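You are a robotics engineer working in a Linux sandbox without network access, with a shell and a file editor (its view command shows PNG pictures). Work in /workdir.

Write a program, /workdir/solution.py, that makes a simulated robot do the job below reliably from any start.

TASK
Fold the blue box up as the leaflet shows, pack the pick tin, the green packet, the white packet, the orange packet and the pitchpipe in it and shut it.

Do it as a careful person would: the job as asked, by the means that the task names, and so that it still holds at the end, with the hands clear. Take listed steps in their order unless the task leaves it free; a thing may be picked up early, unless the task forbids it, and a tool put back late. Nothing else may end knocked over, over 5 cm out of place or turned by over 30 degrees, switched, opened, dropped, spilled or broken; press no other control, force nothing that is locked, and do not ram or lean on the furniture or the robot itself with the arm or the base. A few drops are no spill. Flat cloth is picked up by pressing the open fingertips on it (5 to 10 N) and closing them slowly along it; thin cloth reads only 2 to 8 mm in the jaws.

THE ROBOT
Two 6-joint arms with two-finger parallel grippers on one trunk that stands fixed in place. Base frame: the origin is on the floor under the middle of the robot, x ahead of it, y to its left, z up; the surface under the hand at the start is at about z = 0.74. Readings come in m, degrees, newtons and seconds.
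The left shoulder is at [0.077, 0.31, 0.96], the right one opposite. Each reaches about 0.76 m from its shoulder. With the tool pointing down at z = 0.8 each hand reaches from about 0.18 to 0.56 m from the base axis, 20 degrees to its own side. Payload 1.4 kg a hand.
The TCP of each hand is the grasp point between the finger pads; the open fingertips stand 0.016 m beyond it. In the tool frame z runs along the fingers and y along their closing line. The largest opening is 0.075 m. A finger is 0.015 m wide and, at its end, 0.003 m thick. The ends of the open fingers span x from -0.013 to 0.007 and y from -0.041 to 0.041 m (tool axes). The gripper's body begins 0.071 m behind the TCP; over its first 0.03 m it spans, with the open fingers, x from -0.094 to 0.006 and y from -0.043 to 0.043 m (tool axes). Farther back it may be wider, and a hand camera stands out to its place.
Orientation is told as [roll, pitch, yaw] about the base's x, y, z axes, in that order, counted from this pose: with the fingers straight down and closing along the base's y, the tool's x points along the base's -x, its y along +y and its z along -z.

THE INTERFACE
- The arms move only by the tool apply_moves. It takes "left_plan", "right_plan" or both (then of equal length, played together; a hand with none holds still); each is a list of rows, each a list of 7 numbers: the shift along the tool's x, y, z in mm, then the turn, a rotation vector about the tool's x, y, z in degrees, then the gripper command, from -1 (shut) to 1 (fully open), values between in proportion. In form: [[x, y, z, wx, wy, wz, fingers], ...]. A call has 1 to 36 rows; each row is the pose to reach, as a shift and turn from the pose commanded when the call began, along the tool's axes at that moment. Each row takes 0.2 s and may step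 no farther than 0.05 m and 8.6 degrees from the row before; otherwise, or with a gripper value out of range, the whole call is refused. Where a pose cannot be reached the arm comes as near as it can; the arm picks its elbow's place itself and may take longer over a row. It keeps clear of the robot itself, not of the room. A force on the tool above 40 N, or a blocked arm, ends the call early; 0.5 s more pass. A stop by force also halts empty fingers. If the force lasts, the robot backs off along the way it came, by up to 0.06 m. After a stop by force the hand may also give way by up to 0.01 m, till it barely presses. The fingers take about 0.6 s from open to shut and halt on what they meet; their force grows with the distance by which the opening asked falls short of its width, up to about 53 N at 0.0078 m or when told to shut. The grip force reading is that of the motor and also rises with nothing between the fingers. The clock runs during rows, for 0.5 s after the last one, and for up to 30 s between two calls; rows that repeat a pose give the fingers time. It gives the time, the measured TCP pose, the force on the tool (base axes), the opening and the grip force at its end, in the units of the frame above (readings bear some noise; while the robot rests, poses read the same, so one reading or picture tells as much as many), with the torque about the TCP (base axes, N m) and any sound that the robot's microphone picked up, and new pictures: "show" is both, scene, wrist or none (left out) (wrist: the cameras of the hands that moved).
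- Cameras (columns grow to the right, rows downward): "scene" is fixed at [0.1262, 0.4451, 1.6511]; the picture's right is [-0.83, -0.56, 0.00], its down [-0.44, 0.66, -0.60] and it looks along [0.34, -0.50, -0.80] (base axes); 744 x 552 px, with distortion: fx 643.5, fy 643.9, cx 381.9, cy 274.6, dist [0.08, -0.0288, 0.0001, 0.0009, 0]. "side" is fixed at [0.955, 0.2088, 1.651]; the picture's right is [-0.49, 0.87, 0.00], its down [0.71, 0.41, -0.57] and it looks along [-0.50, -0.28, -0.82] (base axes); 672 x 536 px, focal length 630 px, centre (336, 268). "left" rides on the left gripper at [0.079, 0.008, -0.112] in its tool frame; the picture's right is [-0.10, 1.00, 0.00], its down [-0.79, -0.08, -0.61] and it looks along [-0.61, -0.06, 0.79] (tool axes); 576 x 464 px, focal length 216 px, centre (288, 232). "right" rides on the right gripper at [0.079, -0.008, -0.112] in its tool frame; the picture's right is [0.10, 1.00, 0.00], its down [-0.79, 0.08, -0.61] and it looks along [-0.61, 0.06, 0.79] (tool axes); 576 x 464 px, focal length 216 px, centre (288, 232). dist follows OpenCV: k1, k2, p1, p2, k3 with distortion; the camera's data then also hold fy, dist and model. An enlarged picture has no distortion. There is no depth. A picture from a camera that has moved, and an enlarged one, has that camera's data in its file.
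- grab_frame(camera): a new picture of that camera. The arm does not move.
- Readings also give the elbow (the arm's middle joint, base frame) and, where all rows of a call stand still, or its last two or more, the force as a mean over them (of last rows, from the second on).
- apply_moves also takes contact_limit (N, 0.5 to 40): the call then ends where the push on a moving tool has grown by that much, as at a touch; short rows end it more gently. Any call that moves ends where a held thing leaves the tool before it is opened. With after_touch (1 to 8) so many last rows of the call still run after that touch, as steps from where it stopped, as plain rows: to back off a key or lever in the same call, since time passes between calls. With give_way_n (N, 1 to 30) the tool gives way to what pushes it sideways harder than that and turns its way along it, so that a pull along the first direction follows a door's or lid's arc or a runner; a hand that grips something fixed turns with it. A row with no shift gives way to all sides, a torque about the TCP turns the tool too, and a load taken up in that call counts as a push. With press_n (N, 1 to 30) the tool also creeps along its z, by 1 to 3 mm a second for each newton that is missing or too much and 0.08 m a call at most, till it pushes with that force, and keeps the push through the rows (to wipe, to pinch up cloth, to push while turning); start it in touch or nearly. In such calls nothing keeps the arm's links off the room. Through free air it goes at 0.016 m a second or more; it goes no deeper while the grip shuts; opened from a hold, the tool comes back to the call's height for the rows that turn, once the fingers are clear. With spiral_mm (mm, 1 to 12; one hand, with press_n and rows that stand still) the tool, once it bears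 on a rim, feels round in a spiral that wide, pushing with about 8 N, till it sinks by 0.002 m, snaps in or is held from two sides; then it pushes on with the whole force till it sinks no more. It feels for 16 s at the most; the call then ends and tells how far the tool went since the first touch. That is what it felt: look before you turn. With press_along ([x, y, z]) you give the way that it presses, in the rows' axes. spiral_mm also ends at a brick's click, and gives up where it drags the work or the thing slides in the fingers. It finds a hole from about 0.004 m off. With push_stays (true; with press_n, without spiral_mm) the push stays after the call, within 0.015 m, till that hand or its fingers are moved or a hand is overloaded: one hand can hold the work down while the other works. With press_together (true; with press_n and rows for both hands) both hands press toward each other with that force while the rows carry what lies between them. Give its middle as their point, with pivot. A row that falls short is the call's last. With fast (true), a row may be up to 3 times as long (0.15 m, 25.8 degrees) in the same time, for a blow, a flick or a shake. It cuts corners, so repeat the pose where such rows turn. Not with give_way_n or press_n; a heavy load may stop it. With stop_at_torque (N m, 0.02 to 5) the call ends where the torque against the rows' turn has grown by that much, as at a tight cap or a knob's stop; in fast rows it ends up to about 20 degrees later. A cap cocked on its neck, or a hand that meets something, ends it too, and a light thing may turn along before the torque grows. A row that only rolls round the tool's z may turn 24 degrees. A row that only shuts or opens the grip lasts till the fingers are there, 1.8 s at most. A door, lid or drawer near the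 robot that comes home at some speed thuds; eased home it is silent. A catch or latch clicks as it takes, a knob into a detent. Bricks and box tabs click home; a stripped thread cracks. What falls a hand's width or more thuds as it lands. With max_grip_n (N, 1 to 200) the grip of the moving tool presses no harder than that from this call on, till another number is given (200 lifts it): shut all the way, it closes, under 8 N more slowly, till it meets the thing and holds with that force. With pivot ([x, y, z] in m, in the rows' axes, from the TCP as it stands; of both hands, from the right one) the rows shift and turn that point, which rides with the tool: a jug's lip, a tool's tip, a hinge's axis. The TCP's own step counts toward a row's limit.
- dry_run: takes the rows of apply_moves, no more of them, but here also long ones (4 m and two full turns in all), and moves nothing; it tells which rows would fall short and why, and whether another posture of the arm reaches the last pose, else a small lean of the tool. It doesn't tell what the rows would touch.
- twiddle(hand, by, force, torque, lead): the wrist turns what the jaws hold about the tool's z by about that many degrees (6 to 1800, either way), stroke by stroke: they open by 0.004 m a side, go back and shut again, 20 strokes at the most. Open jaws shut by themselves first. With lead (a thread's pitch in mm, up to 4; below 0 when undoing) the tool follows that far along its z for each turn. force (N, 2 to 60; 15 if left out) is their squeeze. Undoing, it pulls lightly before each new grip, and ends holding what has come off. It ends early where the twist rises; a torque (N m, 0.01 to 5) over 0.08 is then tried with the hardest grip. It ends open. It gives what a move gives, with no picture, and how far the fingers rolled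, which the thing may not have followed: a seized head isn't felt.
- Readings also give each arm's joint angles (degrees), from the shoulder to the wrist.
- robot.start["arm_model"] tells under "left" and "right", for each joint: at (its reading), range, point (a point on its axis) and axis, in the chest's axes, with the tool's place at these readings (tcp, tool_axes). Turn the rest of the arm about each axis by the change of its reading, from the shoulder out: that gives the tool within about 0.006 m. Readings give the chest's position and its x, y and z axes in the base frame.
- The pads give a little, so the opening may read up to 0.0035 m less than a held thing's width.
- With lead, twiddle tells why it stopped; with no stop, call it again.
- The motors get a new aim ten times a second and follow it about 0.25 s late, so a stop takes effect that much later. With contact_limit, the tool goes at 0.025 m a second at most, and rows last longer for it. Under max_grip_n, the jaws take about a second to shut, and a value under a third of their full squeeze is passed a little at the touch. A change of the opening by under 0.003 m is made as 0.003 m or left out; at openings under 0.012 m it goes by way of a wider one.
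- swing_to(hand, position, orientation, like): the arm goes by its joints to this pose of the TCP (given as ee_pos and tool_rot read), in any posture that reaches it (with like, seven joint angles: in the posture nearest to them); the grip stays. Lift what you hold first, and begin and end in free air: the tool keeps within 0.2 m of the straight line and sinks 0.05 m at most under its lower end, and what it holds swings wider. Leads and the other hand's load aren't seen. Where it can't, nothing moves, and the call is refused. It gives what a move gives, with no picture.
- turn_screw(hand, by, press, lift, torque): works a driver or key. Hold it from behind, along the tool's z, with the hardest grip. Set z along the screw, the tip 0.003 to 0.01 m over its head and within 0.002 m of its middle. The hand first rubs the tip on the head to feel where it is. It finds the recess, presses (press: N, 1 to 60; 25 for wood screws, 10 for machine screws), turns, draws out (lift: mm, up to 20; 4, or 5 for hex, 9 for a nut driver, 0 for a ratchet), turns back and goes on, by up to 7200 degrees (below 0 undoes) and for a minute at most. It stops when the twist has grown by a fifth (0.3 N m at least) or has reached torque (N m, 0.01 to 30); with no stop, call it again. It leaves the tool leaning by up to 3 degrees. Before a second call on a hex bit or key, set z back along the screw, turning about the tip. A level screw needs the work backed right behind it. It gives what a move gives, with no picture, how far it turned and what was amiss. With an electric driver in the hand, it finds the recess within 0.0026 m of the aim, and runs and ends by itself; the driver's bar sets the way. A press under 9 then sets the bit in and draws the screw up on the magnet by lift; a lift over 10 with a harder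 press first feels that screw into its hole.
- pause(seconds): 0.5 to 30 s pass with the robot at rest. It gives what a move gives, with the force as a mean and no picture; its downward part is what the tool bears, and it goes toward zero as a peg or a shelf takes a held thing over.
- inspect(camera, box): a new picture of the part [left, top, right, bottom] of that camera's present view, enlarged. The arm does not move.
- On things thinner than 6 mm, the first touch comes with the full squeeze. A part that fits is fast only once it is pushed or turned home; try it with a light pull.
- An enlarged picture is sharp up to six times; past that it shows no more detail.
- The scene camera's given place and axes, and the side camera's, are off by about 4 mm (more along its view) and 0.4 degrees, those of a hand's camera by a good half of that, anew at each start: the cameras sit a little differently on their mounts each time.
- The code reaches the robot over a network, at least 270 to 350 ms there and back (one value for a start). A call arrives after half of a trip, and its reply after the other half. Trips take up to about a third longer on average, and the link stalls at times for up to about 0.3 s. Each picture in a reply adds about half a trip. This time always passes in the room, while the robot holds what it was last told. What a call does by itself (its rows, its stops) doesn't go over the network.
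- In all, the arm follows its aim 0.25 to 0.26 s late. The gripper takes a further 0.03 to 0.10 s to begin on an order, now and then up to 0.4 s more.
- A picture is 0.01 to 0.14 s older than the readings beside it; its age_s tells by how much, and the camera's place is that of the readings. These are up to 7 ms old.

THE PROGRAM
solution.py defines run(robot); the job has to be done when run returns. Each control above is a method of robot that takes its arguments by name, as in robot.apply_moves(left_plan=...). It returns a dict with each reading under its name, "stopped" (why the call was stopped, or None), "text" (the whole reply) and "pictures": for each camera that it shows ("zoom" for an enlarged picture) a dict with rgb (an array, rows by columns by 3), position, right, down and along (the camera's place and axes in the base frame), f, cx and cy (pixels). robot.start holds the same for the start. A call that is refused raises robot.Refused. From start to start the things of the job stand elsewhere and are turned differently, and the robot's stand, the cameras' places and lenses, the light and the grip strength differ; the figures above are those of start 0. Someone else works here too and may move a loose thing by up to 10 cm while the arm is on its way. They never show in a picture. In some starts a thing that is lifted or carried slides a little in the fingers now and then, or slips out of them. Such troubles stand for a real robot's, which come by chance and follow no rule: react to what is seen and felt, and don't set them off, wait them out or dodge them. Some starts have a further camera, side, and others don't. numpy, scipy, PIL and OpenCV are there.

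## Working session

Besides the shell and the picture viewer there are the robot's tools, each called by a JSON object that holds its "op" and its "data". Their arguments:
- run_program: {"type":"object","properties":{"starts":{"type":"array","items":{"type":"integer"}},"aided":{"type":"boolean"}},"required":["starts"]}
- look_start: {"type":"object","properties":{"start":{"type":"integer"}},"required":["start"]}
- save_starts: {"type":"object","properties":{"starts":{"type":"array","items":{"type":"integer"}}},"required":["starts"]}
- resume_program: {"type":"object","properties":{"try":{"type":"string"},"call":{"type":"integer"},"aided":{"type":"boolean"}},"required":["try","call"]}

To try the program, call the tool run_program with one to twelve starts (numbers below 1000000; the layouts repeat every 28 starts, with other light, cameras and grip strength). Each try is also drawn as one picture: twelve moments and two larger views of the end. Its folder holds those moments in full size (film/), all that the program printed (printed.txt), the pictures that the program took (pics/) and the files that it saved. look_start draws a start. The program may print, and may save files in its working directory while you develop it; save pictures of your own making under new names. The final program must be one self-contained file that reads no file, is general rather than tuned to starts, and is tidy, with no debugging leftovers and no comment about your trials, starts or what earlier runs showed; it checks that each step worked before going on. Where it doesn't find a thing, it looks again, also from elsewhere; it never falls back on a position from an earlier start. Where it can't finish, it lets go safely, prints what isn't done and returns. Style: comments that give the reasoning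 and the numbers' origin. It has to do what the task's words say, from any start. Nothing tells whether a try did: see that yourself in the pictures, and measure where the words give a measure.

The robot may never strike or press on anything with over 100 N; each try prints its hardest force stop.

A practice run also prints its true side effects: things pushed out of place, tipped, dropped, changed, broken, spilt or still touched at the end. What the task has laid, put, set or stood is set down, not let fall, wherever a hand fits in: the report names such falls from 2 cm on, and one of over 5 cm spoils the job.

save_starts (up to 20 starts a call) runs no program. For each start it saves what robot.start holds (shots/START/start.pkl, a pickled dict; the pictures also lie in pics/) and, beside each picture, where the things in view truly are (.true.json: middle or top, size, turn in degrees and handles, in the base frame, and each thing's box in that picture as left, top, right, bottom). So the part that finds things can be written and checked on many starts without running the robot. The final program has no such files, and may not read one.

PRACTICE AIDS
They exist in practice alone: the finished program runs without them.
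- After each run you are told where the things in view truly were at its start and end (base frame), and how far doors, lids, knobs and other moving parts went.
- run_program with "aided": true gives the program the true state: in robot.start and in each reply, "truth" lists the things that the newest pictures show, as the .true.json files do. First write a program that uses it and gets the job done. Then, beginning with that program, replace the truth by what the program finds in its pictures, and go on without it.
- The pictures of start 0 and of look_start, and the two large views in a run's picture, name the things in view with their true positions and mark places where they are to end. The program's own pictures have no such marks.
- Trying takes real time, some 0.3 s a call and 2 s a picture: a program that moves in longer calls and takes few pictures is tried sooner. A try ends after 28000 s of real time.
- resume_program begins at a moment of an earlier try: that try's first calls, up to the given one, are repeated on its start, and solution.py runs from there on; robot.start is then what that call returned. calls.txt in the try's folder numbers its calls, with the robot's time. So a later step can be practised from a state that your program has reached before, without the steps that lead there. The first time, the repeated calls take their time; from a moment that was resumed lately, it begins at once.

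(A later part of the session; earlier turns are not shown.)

```bash
cd /workdir && cat src/50_place.py
```

```text
# --------------------------------------------------------------------------- the workplace

# What stands around the table, as blocks in the frame at its front right corner (m), measured in
# views from above and made 8 mm larger for the error of that frame.
ROOM = [((0, 0, -0.05), (0.8, 0.7, -0.005)),  # the table itself, which the tips may come close to
        ((-0.1, -0.2, -0.7), (1, 0, 1)),  # the wall
        ((0.03, 0.715, -0.7), (1, 1.5, 0.115)),  # the bench
        ((0.137, 0.67, 0.105), (0.193, 0.97, 0.195)),  # the brush that overhangs the bench
        ((0.53, 0.1, 0), (0.8, 0.65, 0.3))]  # the leaflet
PARKED = {'left': Tip((270, 420, 1020), yaw=-35), 'right': Tip((260, -270, 1000), yaw=25)}
# Where the fingers come down beside the flat blank, for its sides and for the lid's wings.
LANES = {'side': rectangle(-20, 45, -165, 165) * MM, 'wing': rectangle(95, 155, -165, 165) * MM}
# Where the flat blank is pressed to drag it: on its ears. A larger panel would spread the push,
# and with it the table's friction, so widely that the fingers slip when they turn the blank.
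PRESS_POINTS = np.array([(x, y, CARD + 2) for x in (-96, 93) for y in (-109, 109)])
# How a thing is taken: the tip stands in `frame`, which lies under the thing's middle, and `rim`
# holds points around the thing's underside in that frame.
Grip = collections.namedtuple('Grip', 'hand tip frame rim')


def distance_map(plan, outlines):
    """For each cell of a plan, how far it is from the nearest outline (m)."""
    return cv2.distanceTransform(np.uint8(plan.draw(outlines) < 0.3), cv2.DIST_L2, 5) * plan.cell


class Workplace:
    """What is known of the table, the box and the things, and the moves that all steps share."""

    def __init__(self, robot):
        self.hands = Hands(robot)
        self.eyes = Eyes(robot, self.hands)
        self.table = self.box = None
        self.station = None  # the frame at which the box is to lie for the present step
        self.doubts = {}  # for each crease that has been worked since the last look: its range
        self.places = {}  # the frames of the things
        self.packed = set()  # and which of them lie in the box as they should

    # ---- moving

    def blocks(self, without=None):
        return ([BEAM] + [(self.table, *block) for block in ROOM] + self.box.blocks()
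                + [thing.block(frame) for thing, frame in self.places.items() if thing != without])

    def go(self, step=30, turn=8, dwell=0.0, frame=None, **ways):
        self.hands.go(self.box.frame if frame is None else frame, ways, step, turn, dwell)

    def travel(self, frame=None, **goals):
        self.hands.travel(self.box.frame if frame is None else frame, goals, self.blocks())

    def travel_alone(self, frame=None, **goals):
        """Travel, and park a hand that has no goal where it is out of the way and of the picture."""
        frame = self.box.frame if frame is None else frame
        self.travel(frame, **{h: goals.get(h) or PARKED[h].but(carry=inverse(frame)) for h in HANDS})

    def approach(self, **goals):
        """Bring the hands over their work, and see that nothing has been moved meanwhile."""
        before = self.box.frame
        self.travel_alone(**goals)
        if self.look() or self.misplaced():
            raise Trouble('something has been moved')
        if gap(before, self.box.frame)[0] > 0.008:
            self.travel(**goals)

    def bear(self, frame, tips, force):
        """Press shut fingers on the flat card, and learn from it how high they truly are."""
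        self.go(frame=frame, step=10, **{h: [tip.shifted(0, 0, 14), tip, tip.pressing(force)]
                                         for h, tip in tips.items()})
        for hand in tips:
            self.eyes.feel(hand, TABLE + CARD * MM)

    def let_go(self):
        """Open the jaws a little where they are, and take the hands up."""
        for hand in HANDS:
            with contextlib.suppress(Trouble):
                self.hands.grip(hand, min(OPEN, self.hands.width(hand) + 16))
        self.hands.rise(TABLE + 0.13)

    def until(self, what, done, attempt, tries=5):
        """Repeat an attempt until the pictures show that it has worked."""
        for _ in range(tries):
            if done():
                return
            try:
                self.settle()
                attempt()
            except Trouble as trouble:
                print(f'Could not {what} ({trouble}); looking again.')
                self.let_go()
            self.look(step_back=True)
        if not done():
            raise Trouble(f'could not {what}')

    # ---- looking

    def angle(self, crease):
        return self.box.angles.get(crease, 0.0)

    def expect(self, creases):
        """Note what a move should do to some creases: (likely, least, most) for each."""
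        for name, (likely, *span) in creases.items():
            self.box, self.doubts[name] = creased(self.box, name, likely), span

    def over_blank(self):
        """A frame at the flat blank's middle, or as near to it as the hands reach."""
        middle = apply(self.box.frame, [0.058, 0, 0])
        return on_table(min(middle[0], 0.5), middle[1], heading(self.table))

    def tour(self):
        """Views of the blank from postures like those of the work, spread over each joint's range."""
        views, frame = self.eyes.views(()), self.over_blank()
        for (x, y, z), (nod, tilt), yaw, aside in (((-140, 150, 170), (12, 0), -25, 0),
                                                   ((-190, 112, 75), (-3, 8), -80, 0),
                                                   ((-70, 110, 75), (-12, 25), -35, -60),
                                                   ((40, 130, 90), (-28, 15), 0, 0),
                                                   ((-110, 140, 100), (0, 10), 15, -50),
                                                   ((-50, 70, 80), (-15, 20), -10, 90)):
            tips = {h: Tip((x, s * y + aside, z), (nod, s * tilt), s * yaw) for h, s in SIGN.items()}
            if not all(self.has_room(h, [(tip, frame)], 0.015, ease=45) for h, tip in tips.items()):
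                continue
            try:
                self.travel(frame, **tips)
            except Trouble:
                continue  # the other views are enough
            views += [self.eyes.view(hand) for hand in HANDS]
        return views + self.eyes.views(())

    def survey(self):
        """Find the table, the blank and the things, and learn the errors of cameras and joints."""
        self.hands.rise(1.04)
        self.hands.travel(np.eye(4), {'left': PARKED['left']}, [BEAM])
        for _ in range(3):
            views = self.eyes.views(())
            self.table = find_table(views)
            self.box = find_box(views, Box(on_table(0.45, 0), {}), 0.35, 180)
            views = self.tour()
            self.eyes.forget()
            self.box = self.eyes.fit(views, self.box, {}, (25, 18, 12, 8, 5, 3, 2), learn=True)
            # Had the blank been moved meanwhile, the views before and after would not both agree.
            if all(met > 0.7 * n - 20 for n, met in (agreement([v], self.box) for v in views)):
                break
        else:
            raise Trouble('could not find the flat blue box')
        self.table = find_table(views)
        for thing in THINGS:
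            self.find(thing, views)
        tips = {h: Tip((-25, s * 62, CARD + 2), (-18, s * 16)) for h, s in SIGN.items()}
        frame = self.over_blank()
        if self.reach_for_box(tips, frame):
            self.bear(frame, tips, 14)
            self.bear(frame, tips, 6)
            self.go(frame=frame, **{h: [tip.shifted(0, 0, 60)] for h, tip in tips.items()})

    def look(self, step_back=False):
        """Bring the box's place and creases up to date, if need be also from other places. Tells
        whether one of the things has been moved."""
        def fits(box, share):
            in_view, met = agreement(views, box)
            return met > max(60, share * in_view)

        for x, y, z in ((0, 0, 0), (-60, 170, 170), (-110, 120, 220)):
            if z and step_back:
                self.travel(**{h: Tip((x, s * y, z), yaw=-s * 35) for h, s in SIGN.items()})
            views = self.eyes.views([h for h in HANDS if z or self.hands.tip(h)[2, 3] < 0.98])
            box = self.eyes.track(views, self.box, self.doubts)
            if not fits(box, 0.65):
                box = self.eyes.track(views, find_box(views, self.box, 0.15, 45), self.doubts)
            if fits(box, 0.65):
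                break
        else:
            raise Trouble('the box is not to be seen as it should be')
        if fits(box, 0.8):
            box = self.eyes.fit(views, box, {n: 3 for n, a in box.angles.items() if a > 3}, (4, 2), learn=True)
        self.box, self.doubts = box, {}
        return any([self.has_moved(thing, views) for thing in list(self.places) if thing not in self.packed])

    def ground(self, points):
        """The height at which something would lie at these points; nan beside the table's top."""
        height = np.where(self.on_top(points), TABLE, np.nan)
        for name, t in self.box.poses().items():
            if t[2, 2] > 0.9:
                local = apply(inverse(t), points)
                rise = (CARD * MM - local[..., 2]) / t[2, 2]
                over = inside(PANELS[name].outline, local[..., :2] + rise[..., None] * t[2, :2])
                height = np.where(over, points[..., 2] + rise, height)
        return height

    def on_top(self, points, margin=0.0):
        """Which points lie on the table, this far within its edges and short of the leaflet."""
        x, y = np.moveaxis(apply(inverse(self.table), points)[..., :2], -1, 0)
        return (x > margin) & (x < 0.56 - margin) & (y > margin) & (y < 0.71 - margin)

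    def find(self, thing, views, span=None, close=False):
        """Seek a thing within `span` of where it was, or else all over the table."""
        middle = self.places[thing][:3, 3] if span else apply(self.table, [0.26, 0.35, 0])
        frame = find_thing(views, thing, middle, span or 0.45, self.ground, close)
        if frame is None:
            return False
        # Its two ends look alike, so it is taken to have turned the shorter way.
        before = heading(self.places.get(thing, frame))
        turn = 0 if thing.round else wrap(heading(frame) - before, 180)
        self.places[thing] = pose(frame[:3, 3], rot_z(before + turn))
        return True

    def has_moved(self, thing, views):
        """Whether a thing is found elsewhere, after a picture has shown bare wood in its place."""
        before = self.places[thing]
        core = apply(before, thing.footprint(-8) + [0, 0, thing.size[2] * MM])[None]
        if (max(sample(view.shows('wood'), view.project(core)).mean() for view in views) < 0.5
                or fit_thing(views, thing, before[:3, 3], 0.008, [heading(before)])[1].max() > 0.6):
            return False
        return self.find(thing, views, 0.13) and gap(before, self.places[thing])[0] > 0.015

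    def locate(self, thing, hand):
        """Look at a thing from where the hand is; if it is not there, look all over the table."""
        if thing in self.places:
            views = self.eyes.views([hand])
            if any(self.find(thing, views, span, close=True) for span in (0.01, 0.15)):
                return
        views = self.look_in(hand)
        for x, y, yaw in ((0.1, 0.16, -20), (0.08, 0.2, 15), (0.22, 0.17, 0)):
            self.travel(self.table, **{h: Tip((x / MM, (0.35 + s * y) / MM, 190), (5, 0), s * yaw)
                                       for h, s in SIGN.items()})
            views += self.eyes.views(HANDS)
            if self.find(thing, views, close=True):
                return
        raise Trouble(f'the {thing.name} is not to be seen')

    def look_in(self, hand):
        """Views with a hand's camera right above the box's floor, where no wall hides anything."""
        self.travel_alone(**{hand: Tip((28, SIGN[hand] * 8, 88), (5, SIGN[hand] * 5), width=OPEN)})
        return self.eyes.views([hand])

    # ---- moving the things

    def has_room(self, hand, tips, margin, without=None, ease=0):
        """Whether a hand reaches all these (tip, frame), with this much room around it."""
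        blocks = self.blocks(without)
        for tip, frame in tips:
            q = self.hands.posture(hand, tip, frame, ease)
            if q is None or distances(blocks, self.hands.body(hand, q, tip.width)).min() < margin:
                return False
        return True

    def grips(self, thing, frame, turns, leans):
        """The ways to take a thing that lies at this frame, with the hand turned and leaning so."""
        hands = sorted(HANDS, key=lambda h: np.linalg.norm(self.hands.chain[h].points[0] - frame[:3, 3]))
        for turn, hand, lean in itertools.product(turns, hands, leans):
            across, start = thing.size[abs(wrap(turn, 180)) < 45], frame @ pose(axes=rot_z(turn))
            width = min(across + 18 + abs(wrap(turn, 90)), OPEN)
            # The lowest corner of the fingers stays 4 mm off the table.
            tip = Tip((0, 0, 4 + np.abs(np.sin(np.radians(lean))) @ (6, width / 2)), lean, 0, width)
            if self.has_room(hand, [(tip, start), (tip.shifted(0, 0, 50), start)], 0.004, thing):
                yield Grip(hand, tip, start, thing.footprint() @ rot_z(turn))

    def lift_for(self, thing, grip, end):
        """How high a thing has to be lifted (mm) to take the grip's frame to `end`: a little, or
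        over the box's walls. None if the hand can't do it."""
        hand, tip, start, rim = grip
        down = tip.but(width=tip.width - 10).shifted(0, 0, 2)
        if gap(start, end)[1] > 120 or not self.has_room(hand, [(down, end)], -0.001, thing):
            return None
        frames = [blend(end, start, k / 12) for k in range(13)]
        for lift in (15, 26, 57):
            underside = np.vstack([apply(frame, rim + [0, 0, (lift + 4) * MM]) for frame in frames])
            way = [(down.shifted(0, 0, max(50, lift + 15)), end)]
            way += [(down.shifted(0, 0, lift), frame) for frame in frames]
            if (distances(self.blocks(thing), np.insert(underside, 3, 0, axis=1)).min() > 0.009
                    and self.has_room(hand, way, 0.005, thing)):
                return lift
        return None

    def carry(self, thing, grip, end, lift):
        """Take a thing and set it down with the grip's frame at `end`. Nothing is taken where a
        closer look shows it elsewhere."""
        hand, tip, start, _ = grip
        before = self.places[thing]
        self.travel_alone(start, **{hand: tip.shifted(0, 0, 50)})
        self.locate(thing, hand)
        shift, turn = gap(before, self.places[thing])
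        if shift > 0.012 or turn > 15:
            return
        start = self.places[thing] @ inverse(before) @ start
        self.travel_alone(start, **{hand: tip.shifted(0, 0, 40)})
        self.go(frame=start, step=15, dwell=0.2, **{hand: [tip]})
        self.hands.grip(hand, 0, 25)
        across = self.hands.width(hand)
        if not 10 < across < tip.width - 5:
            raise Trouble(f'the jaws did not close on the {thing.name}')
        held = tip.but(width=across, squeeze=True)
        self.go(frame=start, step=20, **{hand: [held.shifted(0, 0, lift)]})
        self.go(frame=end, step=25, **{hand: [held.shifted(0, 0, lift)]})
        self.places[thing] = end @ inverse(start) @ self.places[thing]
        self.go(frame=end, step=12, dwell=0.2, **{hand: [held.shifted(0, 0, 8), held.pressing(2)]})
        self.hands.opening[hand] = across + 8
        free = tip.but(width=across + 8)
        self.hands.go(end, {hand: [free]}, dwell=0.4, max_grip_n=200)
        self.go(frame=end, step=15, **{hand: [free.shifted(0, 0, 20), free.shifted(0, 0, max(50, lift + 15))]})
        if self.in_box(thing):
            self.look_in(hand)
        self.locate(thing, hand)

    def in_box(self, thing, margin=0.0):
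        """Whether a thing lies this far (mm) within the box's walls."""
        x, y, _ = apply(inverse(self.box.frame) @ self.places[thing], thing.footprint(margin)).T / MM
        return -62 < x.min() and x.max() < 72 and np.abs(y).max() < 85

    def free_spots(self, thing, keep_out, near):
        """The 25 points next to `near` that leave a thing 20 mm clear of `keep_out` and the others."""
        plan = Plan(self.places[thing][:3, 3], 0.3, 0.005)
        radius = np.linalg.norm(thing.footprint(), axis=1).max()
        others = [apply(frame, t.footprint()) for t, frame in self.places.items() if t != thing]
        good = self.on_top(plan.points, 0.065) & (distance_map(plan, others + keep_out) > radius + 0.02)
        spots = plan.points[::4, ::4][good[::4, ::4]]
        return spots[np.argsort(np.linalg.norm(spots - near, axis=1))[:25]]

    def shift_thing(self, thing, goals):
        """Move a thing to the first of these frames that a hand can take it to. The pads also hold
        it when they meet its faces 30 degrees askew, which helps in tight places."""
        here, goals = self.places[thing], list(itertools.islice(goals, 16))
        turns = [0, 180, 90, 270] + [k + skew for skew in (15, -15, 30, -30) for k in (0, 180)]
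        for tilt in (0, -9, 9):
            leans = [(nod, tilt) for nod in (-18, -8, -28, -38, -48, 5, 18)]
            for grip, goal in ((grip, goal) for grip in self.grips(thing, here, turns, leans) for goal in goals):
                end = goal @ inverse(here) @ grip.frame
                if lift := self.lift_for(thing, grip, end):
                    self.carry(thing, grip, end, lift)
                    return True
        return False

    def make_room(self, keep_out):
        """Put aside the things that lie within 8 mm of these outlines."""
        def in_the_way(thing):
            plan = Plan(self.places[thing][:3, 3], 0.06, 0.002)
            foot = plan.draw([apply(self.places[thing], thing.footprint(8))])
            return (foot * plan.draw(keep_out)).max() > 0.5

        for _, thing in itertools.product(range(3), list(self.places)):
            if not self.in_box(thing, -5) and in_the_way(thing):
                here = self.places[thing]
                spots = self.free_spots(thing, keep_out, here[:3, 3])
                self.shift_thing(thing, (pose(spot, here[:3, :3]) for spot in spots))

    # ---- moving the box

    def nodded(self, hand, tip, end):
        """The tip, nodded just enough for the hand to follow the box to this frame, or None."""
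        def follows(tip, frame):
            q = self.hands.posture(hand, tip, frame)
            return (q is not None and distances([BEAM], self.hands.body(hand, q, tip.width)).min() > 0.005
                    and self.has_room(hand, [(tip.shifted(0, 0, 40), frame)], 0.005))

        for nod in (*range(-10, -52, -8), 4):
            tip = tip.but(lean=(rot_z(tip.yaw) @ [nod, 0, 0])[:2])
            if all(follows(tip, blend(self.box.frame, end, share)) for share in (0, 1, 0.5)):
                return tip
        return None

    def reach_for_box(self, tips, frame=None):
        """Bring hands over the box. Tells whether all is still where it was."""
        before = self.box.frame
        self.travel_alone(frame, **{h: tip.shifted(0, 0, 55) for h, tip in tips.items()})
        return not self.look() and gap(before, self.box.frame)[0] < 0.012

    def drag(self, end):
        """Press on the flat blank with both hands and take it along: the fingers grip card (0.75)
        better than the table does (0.55). That friction holds the soft arms back, so each pulls by
        about as much, and aims ahead by what it still lags. Before the fingers lift, their aims
        are brought back to where they are."""
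        def lag(hand):
            return (tips[hand].place - apply(inverse(end), self.hands.tip(hand)[:3, 3]) / MM)[:2]

        def at_most(vector, limit):
            return vector * limit / max(limit, np.linalg.norm(vector))

        def presser(hand, point):
            x, y, _ = point - apply(inverse(halfway), self.hands.chain[hand].points[0]) / MM
            return self.nodded(hand, Tip(point, yaw=math.degrees(math.atan2(y, x))), end)

        def awkwardness(pair):  # the hands like to be side by side, and near to the robot
            left, right = apply(halfway, np.array(pair) * MM)
            return unit(right - left)[1] + max(left[0], right[0])

        halfway = blend(self.box.frame, end, 0.5)
        for pair in sorted(itertools.permutations(PRESS_POINTS, 2), key=awkwardness)[:5]:
            tips = {hand: presser(hand, point) for hand, point in zip(HANDS, pair)}
            if all(tips.values()):
                break
        else:
            raise Trouble('the hands do not reach the blank')
        if not self.reach_for_box(tips):
            return
        self.bear(self.box.frame, tips, 12)
        back, self.box = inverse(end) @ self.box.frame, Box(end, self.box.angles)
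        pull, ahead = {h: at_most(lag(h), 5.5) for h in HANDS}, {h: np.zeros(2) for h in HANDS}
        self.go(**{h: [tip.but(carry=back).pressing(12, pull[h])] for h, tip in tips.items()})
        for _ in range(3):
            self.go(step=15, turn=5, **{h: [tip.shifted(*ahead[h], 0).pressing(12, pull[h])]
                                        for h, tip in tips.items()})
            if all(np.linalg.norm(lag(h)) < 3 for h in HANDS):
                break
            ahead = {h: at_most(ahead[h] + lag(h), 15) for h in HANDS}
        tips = {h: tip.shifted(*-lag(h), 0) for h, tip in tips.items()}
        self.go(**{h: [tip.pressing(12), tip, tip.shifted(0, 0, 8), tip.shifted(0, 0, 70)]
                   for h, tip in tips.items()})

    def tow(self, end):
        """Pinch a standing side and lead the box over the table by it."""
        for hand in HANDS[::-1]:
            pinch = self.nodded(hand, Tip((0, SIGN[hand] * 90, 18), width=44), end)
            if pinch and self.angle(hand + ' side') > 55:
                break
        else:
            raise Trouble('no hand reaches a side of the box')
        if not self.reach_for_box({hand: pinch}):
            return
        shut = pinch.but(width=0).shifted(0, -SIGN[hand] * 3.5, 0)
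        self.go(step=15, dwell=0.4, **{hand: [pinch, shut]})
        self.box = Box(end, self.box.angles)
        self.go(step=15, turn=5, dwell=0.4, **{hand: [shut.shifted(0, 0, 1)]})
        self.go(**{hand: [pinch, pinch.shifted(0, 0, 55)]})

    def misplaced(self, strictness=1.0):
        shift, turn = gap(self.box.frame, self.station)
        return max(shift / 0.022, turn / 8) * strictness > 1

    def settle(self):
        """Bring the box to its station, and the things out of its way."""
        strictness = 1.0
        for stroke in range(9):
            if not self.misplaced(strictness):
                self.make_room(self.work_area())
                return
            strictness = 2.0 if stroke < 4 else 1.1
            # It is turned about a point near the blank's middle, where it sweeps least table.
            pivot = pose((0.05, 0, 0))
            start, goal = self.box.frame @ pivot, self.station @ pivot
            strokes = math.ceil(gap(start, goal)[1] / 50 + 0.01)
            way = [blend(start, goal, k / (10 * strokes)) @ inverse(pivot) for k in range(10 * strokes + 1)]
            self.make_room([o for frame in way for o in Box(frame, self.box.angles).outlines()]
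                           + self.work_area())
            standing = max(self.angle(h + ' side') for h in HANDS) > 55
            (self.tow if standing else self.drag)(way[10])
            self.look(step_back=True)
        raise Trouble('the box does not come to its place')

    def work_area(self):
        """The part of the table that the box and the fingers need at the station."""
        outlines = Box(self.station, self.box.angles).outlines()
        return outlines + [apply(self.station, lane) for panel, lane in LANES.items()
                           if min(self.angle(f'{h} {panel}') for h in HANDS) < 60]
```

```bash
cd /workdir && cat src/60_job.py
```

```text
# --------------------------------------------------------------------------- the job

# Card springs back: a crease that is held for 3 s comes to rest at about 0.58 of the angle at
# which it was held. So each one is folded well beyond where it is to stay.
DWELL = 3.0


def behind(panel, angles, x, y, lean, force=0.0, yaw=0.0):
    """Shut fingers that just touch a panel's outer face, with their ends over its point (x, y)."""
    t = panel_poses(angles)[panel]
    tip = Tip(on_panel(panel, angles, x, y, 0), lean, yaw)
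    face = apply(inverse(t) @ tip.pose(np.eye(4)), np.vstack([FINE_FACE, FINE_FACE * [1, -1, 1]]) * MM)
    depth = face[inside(PANELS[panel].outline, face[:, :2]), 2].max() / MM
    return tip.but(place=tip.place - t[:3, 2] * depth, push=force * t[:3, 2])


class Job(Workplace):
    """The leaflet's steps. Places are in mm in the box's frame; the right hand does most work."""

    def lay_out(self):
        """Put the blank where both hands reach all of it, with its lid away from the robot."""
        self.station = on_table(0.425, self.lane())
        self.until('lay the blank out', lambda: not self.misplaced(), self.settle)

    def lane(self):
        """The y at which the box is worked: between the table's middle, where there is most room,
        and 0.08 m to the right, where both hands reach best."""
        return (apply(self.table, [0.19, 0.355, 0])[1] - 0.08) / 2

    def prise(self, panel, edge, out, yaw, lean=(0, 0)):
        """Raise a flat panel by some 15 degrees, enough for a finger to get under it.

        One fingertip stands on the card within the crease and the other on the table beyond the
        free edge. The jaws close till the inner one slides, and its friction then keeps the other
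        against the edge. That clings to it as the hand rocks inward and the jaws go on closing."""
        out = np.array(out)

        def tip(rock, width, beyond, z=CARD):
            place = edge + out * (beyond - width * math.cos(math.radians(rock)))
            return Tip((*place, z), lean - rock * out, yaw, width, -int(np.sign(rot_z(yaw)[:2, 1] @ out)))

        self.approach(right=tip(0, 74, 8, 70))
        self.expect({panel: (14, 0, 40)})
        self.go(right=[tip(-3.5, 74, 8, 15)])
        self.go(step=8, right=[tip(-3.5, 74, 8, 5), tip(-3.5, 74, 8).pressing(9)])
        self.go(step=8, dwell=0.2, right=[tip(-3, 67, 1).pressing(13), tip(-3, 60, -3).pressing(14)])
        self.go(step=8, dwell=2, right=[tip(rock, width, -4).pressing(16) for rock, width in
                                        ((2, 57), (9, 54), (16, 54), (23, 51), (30, 48))])
        self.go(right=[tip(30, 48, 0, 8).but(width=72), tip(15, 72, 0, 70)])

    def hold(self, hand, tip, force):
        """Press the box down with a hand that is over the place."""
        self.go(**{hand: [tip.shifted(0, 0, 15)]})
        self.go(step=8, **{hand: [tip, tip.pressing(force)]})

    def fold_up(self, panel, x, edge, nod, furthest, enough):
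        """Fold a side or a wing, whose free edge lies at y = ±edge, until it rests at `enough`."""
        hand = panel.split()[0]

        def attempt():
            self.until(f'prise up the {panel}', lambda: self.angle(panel) > 8,
                       lambda: self.prise(panel, (x, SIGN[hand] * edge), (0, SIGN[hand]), 0, (min(nod, -5), 0)))
            self.sweep(panel, hand, x, edge, nod, furthest)

        self.until(f'fold the {panel}', lambda: self.angle(panel) > enough, attempt)

    def sweep(self, panel, hand, x, edge, nod, furthest):
        """One hand presses the card to the table, and the other takes the raised panel over.

        The card's edge clings to a finger's flank and won't slide along it, so the tip follows an
        arc that keeps the edge 10 mm up the flank. The crease's resistance grows with its angle."""
        s, helper = SIGN[hand], OTHER[hand]

        def tip(angle):
            lean = np.interp(angle, (45, 85, 135, 160), (26, 23, 12, 10))
            below = 10 * math.sin(math.radians(min(90, lean + angle)))
            touch = behind(panel, {panel: angle}, x, s * (edge - below), (nod, s * lean), angle / 16)
            return touch.but(place=np.maximum(touch.place, (-np.inf, -np.inf, 4)))

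        now = self.angle(panel)
        entry, holder = tip(now).shifted(0, s * 12, 0), Tip((x, -s * 12, CARD), (nod - 4, -s * 27))
        self.approach(**{hand: entry.shifted(0, s * 10, 75), helper: holder.shifted(0, 0, 80)})
        self.expect({panel: (0.58 * furthest, 0, 120)})
        self.go(step=15, **{helper: [holder.shifted(0, 0, 35), holder, holder.pressing(22)],
                            hand: [entry.shifted(0, s * 5, 25)]})
        self.go(step=8, dwell=DWELL, **{hand: [entry, *map(tip, np.arange(now, furthest, 18)), tip(furthest)]})
        self.go(step=15, **{hand: [tip(furthest - 25).shifted(0, 0, 3), tip(furthest - 50).shifted(0, 0, 8),
                                   tip(80).shifted(0, s * 8, 20), tip(80).shifted(0, s * 20, 55)]})
        self.go(step=15, **{helper: [holder, holder.shifted(0, 0, 30), holder.shifted(0, 0, 85)]})

    # ---- 2: the sides

    def raise_sides(self):
        for side in HANDS:  # at 140 degrees their ears meet the flat end walls
            self.fold_up(side + ' side', 0, 133.2, 0, 140, 62)

    # ---- 3: the ears

    def turn_ears(self):
        for side, (end, e) in itertools.product(HANDS, (('front', -1), ('back', 1))):
            panel = f'{side} {end} ear'
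            self.until(f'fold the {panel} in', lambda: self.angle(panel) > 72,
                       lambda: self.turn_ear(panel, side, e))

    def turn_ear(self, panel, hand, e):
        """Take an ear round its crease (e: -1 in front, 1 behind) and squeeze it against its side,
        while the other hand holds the floor down. The finger starts low and leans out, so that it
        tips the ear's end up; else that end digs into the floor."""
        s, helper = SIGN[hand], OTHER[hand]

        def tip(angle, z, lean, force=0.0, radius=44 if e < 0 else 41):
            c, n = math.cos(math.radians(angle)), math.sin(math.radians(angle))
            nod = 16 if e > 0 else np.clip(8 + angle / 3, 5, 26)
            return Tip((e * (68 + radius * c), s * (89 - radius * n), z), (-nod, s * lean),
                       push=(-e * force * n, -s * force * c, 0))

        first, holder = tip(-22, 9, 30, radius=50), Tip((-35 if e < 0 else 0, -s * 28, CARD), (-5, -s * 26))
        self.approach(**{hand: first.shifted(0, s * 15, 60), helper: holder.shifted(0, 0, 70)})
        self.expect({panel: (88, 0, 120), hand + ' side': (72, 50, 95)})
        self.hold(helper, holder, 22)
        self.go(**{hand: [first]})
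        self.go(step=10, dwell=DWELL, **{hand: [
            tip(0, 9, 30), tip(20, 10, 30, 1.5), tip(40, 12, 30, 3), tip(60, 19, 24, 4),
            tip(80, 27, 16, 4), tip(100, 32, 8, 4), tip(118, 23, 0, 4), tip(135, 14, -2, 5, 38)]})
        self.go(step=15, **{hand: [tip(115, 12, 0), tip(90, 11, 8), tip(65, 11, 12), tip(45, 12, 15),
                                   tip(45, 75, 15)]})
        self.go(**{helper: [holder.shifted(0, 0, 20), holder.shifted(0, 0, 70)]})

    # ---- 4 and 5: the front wall, and the inner wall rolled over it

    def build_front(self):
        def rolled():
            return self.angle('front') > 80  # it stays so only while the inner wall holds it

        def attempt():
            if rolled():
                self.box = self.box.folded({'top': 80, 'inner': 98})
            else:
                self.until('prise up the inner wall',
                           lambda: sum(map(self.angle, ('front', 'top', 'inner'))) > 6,
                           lambda: self.prise('inner', (-173.7, -47), (-1, 0), 90))
            self.roll_front(rolled())

        self.station = on_table(0.44, self.lane())  # farther out, so that the hand clears the trunk
        self.hands.clicks = 0
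        self.until('lock the front wall', lambda: rolled() and self.hands.clicks >= 2, attempt)
        self.box = self.box.folded({'top': 80, 'inner': 98})

    def roll_front(self, rolled):
        """The left hand pinches the left side upright and presses the box down."""
        slope = 90 - self.angle('left side')
        slant = Tip((5, 87.5, 3), (-8, slope), 0, 34)
        pinch = Tip((5, 86.5, 3), (-8, 0))
        above = slant.shifted(0, 65 * math.tan(math.radians(slope)), 65)
        self.approach(left=above, right=self.wall_presser(-45).shifted(0, 0, 30) if rolled else
                      Tip((-175, -45, 100), (-8, 0), 90))
        self.go(left=[slant.shifted(0, 2, 10)])
        self.go(step=8, dwell=0.4, left=[pinch.but(width=16), pinch.but(width=10).pressing(14),
                                         pinch.pressing(14)])
        if not rolled:
            self.roll_inner_wall()
        # The tabs click home when the wall's top is pressed over them.
        for y in (-45, -15):
            if self.hands.clicks < 2:
                top = self.wall_presser(y)
                self.go(right=[top.shifted(0, 0, 25), top.shifted(0, 0, 7)])
                self.go(step=8, dwell=DWELL, right=[top.pressing(16)])
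                self.go(right=[top.shifted(0, 0, 10), top.shifted(0, 0, 25)])
        self.go(left=[pinch.but(width=30).shifted(0, 0, z) for z in (1, 70)])

    @staticmethod
    def wall_presser(y):
        return Tip((-65.5, y, 50), (-5, -22), 30)

    @staticmethod
    def lifting(front, curl, nod, along=0.0):
        """A finger with the inner wall's edge 9 mm up its flank, where the edge clings while the
        finger pushes `along` the card. The strip's creases give in about the ratio of their levers."""
        edge = on_panel('inner', {'front': front, 'top': 0.3 * curl, 'inner': 0.7 * curl}, -173.7, -45, 0)
        place = edge + rot_vec((0, nod, 0)) @ [-4, 0, -9]
        push = rot_vec((0, front + curl, 0)) @ [along, 0, 2 * (front > 0)]
        return Tip(np.maximum(place, (-np.inf, -np.inf, 2)), (nod, 0), 90, push=push)

    def roll_inner_wall(self):
        """One finger carries the inner wall up and over, which brings the front wall after it. The
        jaws open meanwhile, so that the other finger comes down outside the front wall."""
        def carried(front, curl, off=2.5):
            a = front + curl
            nod, width, force, at = (np.interp(a, (123, 145, 163, 178, 190, 203, 221, 243), values) for values in (
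                (-20, -18, -12, -8, -5, -5, -3, 0), (0, 0, 25, 52, 66, 66, 52, 30),
                (3, 4, 5, 7, 8, 8, 7, 3), (162, 160, 158, 156, 156, 156, 158, 160)))
            top = max(curl / 3, curl - 80)
            place = on_panel('inner', {'front': front, 'top': top, 'inner': curl - top}, -at, -45, off)
            push = rot_vec((0, a, 0)) @ [0, 0, force]
            return Tip(place, (nod, -8), 90, width, -1, np.minimum(push, (np.inf, np.inf, 0)))

        def squeezed(z, width):  # the outer pad stays on the front wall's face
            return Tip((-73.5, -45, z), (0, -8), 90, width, 1)

        front, curl = self.angle('front'), self.angle('top') + self.angle('inner')
        self.expect({h + ' side': (90, 60, 95) for h in HANDS} | {'front': (90, 0, 100), 'inner': (98, 0, 110)})
        if front + curl < 75:
            self.go(right=[self.lifting(front, curl, -8).shifted(-9, 0, 0)])
            self.go(step=7, right=[self.lifting(front, curl, -14, 4)] + [
                self.lifting(f, max(c, curl), nod, along) for f, c, nod, along in
                ((6, 20, -14, 5), (15, 27, -17, 4), (28, 32, -20, 2), (42, 36, -20, 0)) if f > front + 4])
        else:  # it has sprung back from an earlier attempt, and already leans inward
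            self.go(right=[carried(front, curl, 20).shifted(0, 0, z) for z in (25, 0)])
        way = [carried(f, max(c, curl)) for f, c in ((60, 40), (78, 45), (90, 55), (88, 75), (86, 92), (85, 105),
                                                     (85, 118), (86, 135), (88, 155)) if f > front or c > curl]
        self.go(step=9, right=way)
        # Squeezed low down, the tabs scrape over the floor and snap into its slots.
        self.go(step=6, right=[squeezed(20, 22), squeezed(8, 25)])
        with contextlib.suppress(Slipped):  # the robot takes the snap for something leaving its jaws
            for z, width in ((8, 21), (9, 17), (10, 13)):
                self.go(step=6, dwell=0.4, right=[squeezed(z, width)])
        astride = Tip((-68.5, -45, 10), (0, -8), 90)
        # A hard grip keeps the inner wall up by friction, so it is eased till the tabs drop.
        for force in (25, 8, 4):
            with contextlib.suppress(Slipped):
                self.hands.go(self.box.frame, {'right': [astride]}, dwell=0.8, max_grip_n=force)
        self.hands.grip('right', 16)
        self.go(right=[astride.but(width=40), astride.but(width=40).shifted(0, -10, 70)])

    # ---- 6 and 7: the back wall, the flap and the wings

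    def crease_back(self):
        self.until('crease the back wall', lambda: self.angle('back') > 28 and self.angle('floor') < 8,
                   self.roll_tray)

    def roll_tray(self):
        """The back wall lies flat between the floor and the lid, out of any finger's reach. So the
        tray is taken by its right side and stood on that wall, which makes the same fold. It is
        then put down nearer to the robot, where the hands reach the lid."""
        def about_crease(tilt, back=0.0, lift=1.0):
            return pose((-back * MM, 0, lift * MM)) @ turn_about(PANELS['floor'].point, (0, 1, 0), tilt)

        tilt = self.angle('floor') if self.angle('floor') > 8 else 0.0
        pinch = Tip((22, -86.5, 13), (-50, 0), carry=about_crease(tilt, lift=0))
        self.approach(right=pinch.but(width=30).shifted(0, 0, 70))
        self.go(right=[pinch.but(width=30).shifted(0, 0, 4)])
        self.go(step=8, dwell=0.4, right=[pinch.but(width=16), pinch.but(width=8), pinch])

        edge = apply(self.table, [0, 0.355, 0])[0]
        self.station = on_table(max(0.35, edge + 0.08), self.lane() - 0.005, -5)
        # Upright, the hand leans 40 degrees outward and reaches only to x = 0.32, so the tray slides
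        # toward the robot as it rolls; its crease stays 25 mm or more within the table's edge.
        slide = (self.station[0, 3] + 0.0715 - max(0.31, edge + 0.025)) / MM
        self.box = Box(self.station, self.box.angles)
        self.expect({'floor': (0, 0, 60), 'back': (38, 0, 60)})

        def rolled(tilt, lift=1.0):
            return pinch.but(carry=about_crease(tilt, slide * max(0, tilt - 8) / 82, lift))

        self.go(step=20, right=[rolled(max(tilt, 8), 3)])
        self.go(step=15, turn=6, dwell=DWELL, right=[rolled(t) for t in (20, 30, 45, 60, 75, 90) if t > tilt])
        self.go(step=15, turn=6, right=[rolled(75), rolled(60, 2), rolled(45, 3), rolled(20, 3),
                                        rolled(0, 2), rolled(0, 0)])
        free = pinch.but(width=24, carry=pose())
        self.go(right=[free, free.but(lean=(-35, 0)).shifted(0, 0, 20),
                       free.but(lean=(-20, 0)).shifted(0, 0, 70)])

    def fold_flap(self):
        def attempt():
            self.crease_back()
            self.fork_flap()

        self.until('fold the flap', lambda: self.angle('flap') > 40 and self.angle('back') < 20, attempt)

    def fork_flap(self):
        """The raised lid is taken between the open jaws, one finger behind the flap and one on the
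        lid's face. They shut as they lay the lid back, which folds the flap and flattens the back
        wall again, so that the wings can be pressed against the table."""
        def fork(back, nod, width, inward=25, force=0, pull=0):
            a = math.radians(back)
            return Tip(on_panel('lid', {'back': back}, 251.5 - inward, -35, -CARD), (nod, -8), 90, width, 1,
                       (force * math.sin(a) - pull, 0, -force * math.cos(a)))

        def closing(back, nod, force=0):
            # The flap's end (38.4 mm from its crease) stays at the depth on the outer finger at
            # which it was caught, as it won't slide there.
            slope = math.radians(back + nod)
            share = min(1, (depth - 25 * math.sin(slope)) / 38.4)
            return fork(back, nod, max(25, 38.4 * math.sqrt(1 - share ** 2) + 25 * math.cos(slope) - 4),
                        force=force, pull=4)

        holder = Tip((-25, 20, CARD), (-14, 0), -20, 60)
        self.approach(left=holder.shifted(0, 0, 80),
                      right=fork(self.angle('back'), -17, 72, 29).shifted(-12, 0, 45))
        self.hold('left', holder, 20)
        back = self.angle('back')
        depth = 63 * math.sin(math.radians(back - 17))
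        self.expect({'back': (10, 0, 45), 'flap': (52, 0, 80)})
        self.go(right=[fork(back, -17, 72, 29)])
        self.go(step=8, right=[closing(back, -17)])
        self.go(step=8, right=[closing(0.7 * back + 3.6, -20, 1),
                               closing(0.4 * back + 7.2, -24, 2), closing(12, -31, 3)])
        self.go(step=8, dwell=DWELL, right=[fork(10, -28, 8, 8, 2)])
        self.go(step=15, right=[fork(11, -28, 50, 15), fork(22, -25, 50, 15),
                                fork(22, -25, 50, 15).shifted(-20, 0, 50)])
        self.go(left=[holder.shifted(0, 0, 20), holder.shifted(0, 0, 80)])

    def fold_wings(self):
        for side in HANDS:
            self.fold_up(side + ' wing', 192, 120.3, -24, 160, 86)

    # ---- the things

    def pack(self):
        self.until('pack all five things', lambda: len(self.packed) == len(THINGS), self.pack_next, tries=20)

    def pack_next(self):
        """Pack the first thing that is still waiting, or lay it so that it can be."""
        for thing in (thing for thing in THINGS if thing not in self.packed):
            if thing not in self.places:
                self.locate(thing, 'right')
            try:
                if way := self.way_to_slot(thing, self.places[thing]):
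                    self.carry(thing, *way)
                elif not self.bring_near(thing):
                    continue
            except Slipped:
                print(f'The {thing.name} slipped.')
                self.let_go()
                self.locate(thing, 'right')
            if self.in_box(thing, 4) and gap(self.places[thing], self.slot(thing))[0] < 0.014:
                self.packed.add(thing)
            return
        raise Trouble('no hand can get at the rest')

    def bring_near(self, thing):
        """Lay a thing beside the box, turned for its slot; failing that, take it half the way."""
        def packable(goal):  # even if the thing ends a little off it
            return all(self.way_to_slot(thing, goal @ pose(0.01 * off, rot_z(10 * off[0])))
                       for off in np.array([(0, 0, 0), (1, 1, 0), (-1, -1, 0)]))

        here, outlines = self.places[thing], self.box.outlines()
        side = np.sign(apply(inverse(self.box.frame), here[:3, 3])[1])
        beside = apply(self.box.frame, [0.02, side * 0.18, 0])
        goals = (on_table(*spot[:2], thing.slot[2] + turn) for spot in self.free_spots(thing, outlines, beside)
                 for turn in (0, 180, 35, 215, -35, 145))
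        halfway = (pose(spot, here[:3, :3]) for spot in self.free_spots(thing, outlines, (here[:3, 3] + beside) / 2))
        return self.shift_thing(thing, filter(packable, goals)) or self.shift_thing(thing, halfway)

    def slot(self, thing):
        x, y, _ = thing.slot
        return self.box.frame @ pose((x * MM, y * MM, CARD * MM))

    def way_to_slot(self, thing, frame):
        """How to take a thing from here to its slot, where the jaws close along y, or None."""
        turns = range(0, 360, 30) if thing.round else (thing.slot[2], thing.slot[2] + 180)
        turns = [turn for turn in turns if abs(wrap(heading(frame) + turn)) < 110]
        for grip in self.grips(thing, frame, sorted(turns, key=lambda t: abs(wrap(heading(frame) + t))),
                               [(-18, 0), (-26, 0)]):
            if lift := self.lift_for(thing, grip, self.slot(thing)):
                return grip, self.slot(thing), lift
        return None

    # ---- 8: the lid

    def shut(self):
        self.until('shut the lid', lambda: self.angle('lid') > 85 and self.angle('back') > 80, self.close_lid, 1)

    def close_lid(self):
        def hook(back, lid, flap, nod):
            return behind('flap', {'back': back, 'lid': lid, 'flap': flap}, 267.5, -30, (nod, -18), yaw=90)

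        def straddle(lid, flap, nod, force=0, width=None, y=-15, out=22):
            poses = panel_poses({'back': 90, 'lid': lid, 'flap': flap})
            place = apply(poses['flap'], np.array([251.5 + out, y, -1]) * MM) / MM
            tip = Tip(place, (nod, -18), 90, 0, 1, force * poses['flap'][:3, 2])
            across, normal = -tip.pose(np.eye(4))[:3, 1], poses['lid'][:3, 2]
            on_lid = apply(poses['lid'], np.array([200, y, -1]) * MM) / MM
            return tip.but(width=width or (on_lid - place) @ normal / (across @ normal))

        def rear(lid, nod):
            return Tip(on_panel('lid', {'back': 90, 'lid': lid}, 229.5, -15, 1), (nod, -18), 90, width, -1)

        flap = self.angle('flap')
        way = [hook(self.angle('back') + 2, 0, flap + 2, -24), hook(30, 8, flap + 6, -24),
               hook(50, 18, flap + 8, -24), hook(70, 25, 62, -24), hook(85, 30, 64, -26),
               hook(90, 42, 66, -30), hook(90, 52, 68, -32)]
        holder = Tip((-68, 55, 51), (-33, 40), -80)
        self.approach(left=holder.shifted(0, 0, 30), right=way[0].shifted(8, 0, 50))
        self.go(step=8, left=[holder, holder.pressing(10)],
                right=[way[0].shifted(12, 0, 20), way[0].shifted(8, 0, 0)])
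        self.expect({'back': (90, 0, 95), 'lid': (55, 0, 95), 'flap': (58, 40, 80)})
        self.go(step=15, right=way)
        self.go(step=15, left=[holder, holder.shifted(-8, 8, 15), holder.shifted(-10, 70, 35)])
        self.go(step=8, right=[hook(90, 59, 70, -34)])
        self.look()

        anchor = Tip((87, 0, 0), (-9, 30), 0, 55, 1)
        self.go(left=[Tip((0, 150, 90), (-15, 35), -40, 30), Tip((105, 110, 80), (-6, 30), 0, 50),
                      anchor.shifted(15, 30, 60), anchor.shifted(10, 0, 20)])
        self.go(step=6, left=[anchor.shifted(1, 0, 8), anchor, anchor.pressing(15)])
        width = straddle(65, 106, -33).width
        self.go(step=6, right=[straddle(58, 70, -33, 0, width, -25, 18)])
        self.go(step=6, right=[straddle(lid, flap, -33, force, width) for lid, flap, force in
                               ((61, 85, 1), (64, 98, 2), (65, 106, 3), (65, 106, 6), (65, 106, 9))])
        self.expect({'lid': (67, 50, 80), 'flap': (90, 60, 115)})
        self.look()
        self.go(step=6, right=[straddle(lid, 106, 32 - lid, 9) for lid in (70, 75, 79)])
        self.expect({'lid': (76, 50, 90), 'flap': (104, 60, 115)})
        self.look()
        self.go(step=15, left=[anchor.shifted(3, 0, 5), anchor.shifted(10, 10, 20),
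                               anchor.shifted(15, 60, 60), Tip((100, 130, 90), (-10, 20), 0, 50)])
        self.go(step=6, right=[rear(80, -25), rear(81, -8)])
        self.go(step=6, dwell=DWELL, right=[rear(86, 0), rear(90, 0).pressing(8)])
        self.expect({'back': (88, 0, 95), 'lid': (92, 0, 95), 'flap': (88, 40, 100)})
        self.go(step=15, right=[rear(90, 0).shifted(0, 0, 10), rear(90, 0).shifted(0, -30, 80)])

    def steps(self):
        return [self.survey, self.lay_out, self.raise_sides, self.turn_ears, self.build_front,
                self.crease_back, self.fold_flap, self.fold_wings, self.pack, self.shut, self.travel_alone]


def run(robot):
    job = Job(robot)
    for step in job.steps():
        try:
            step()
        except Trouble as trouble:
            print(f'Not done: {trouble}.')
            job.let_go()
            return
    print('The box is folded, packed and shut.')
```

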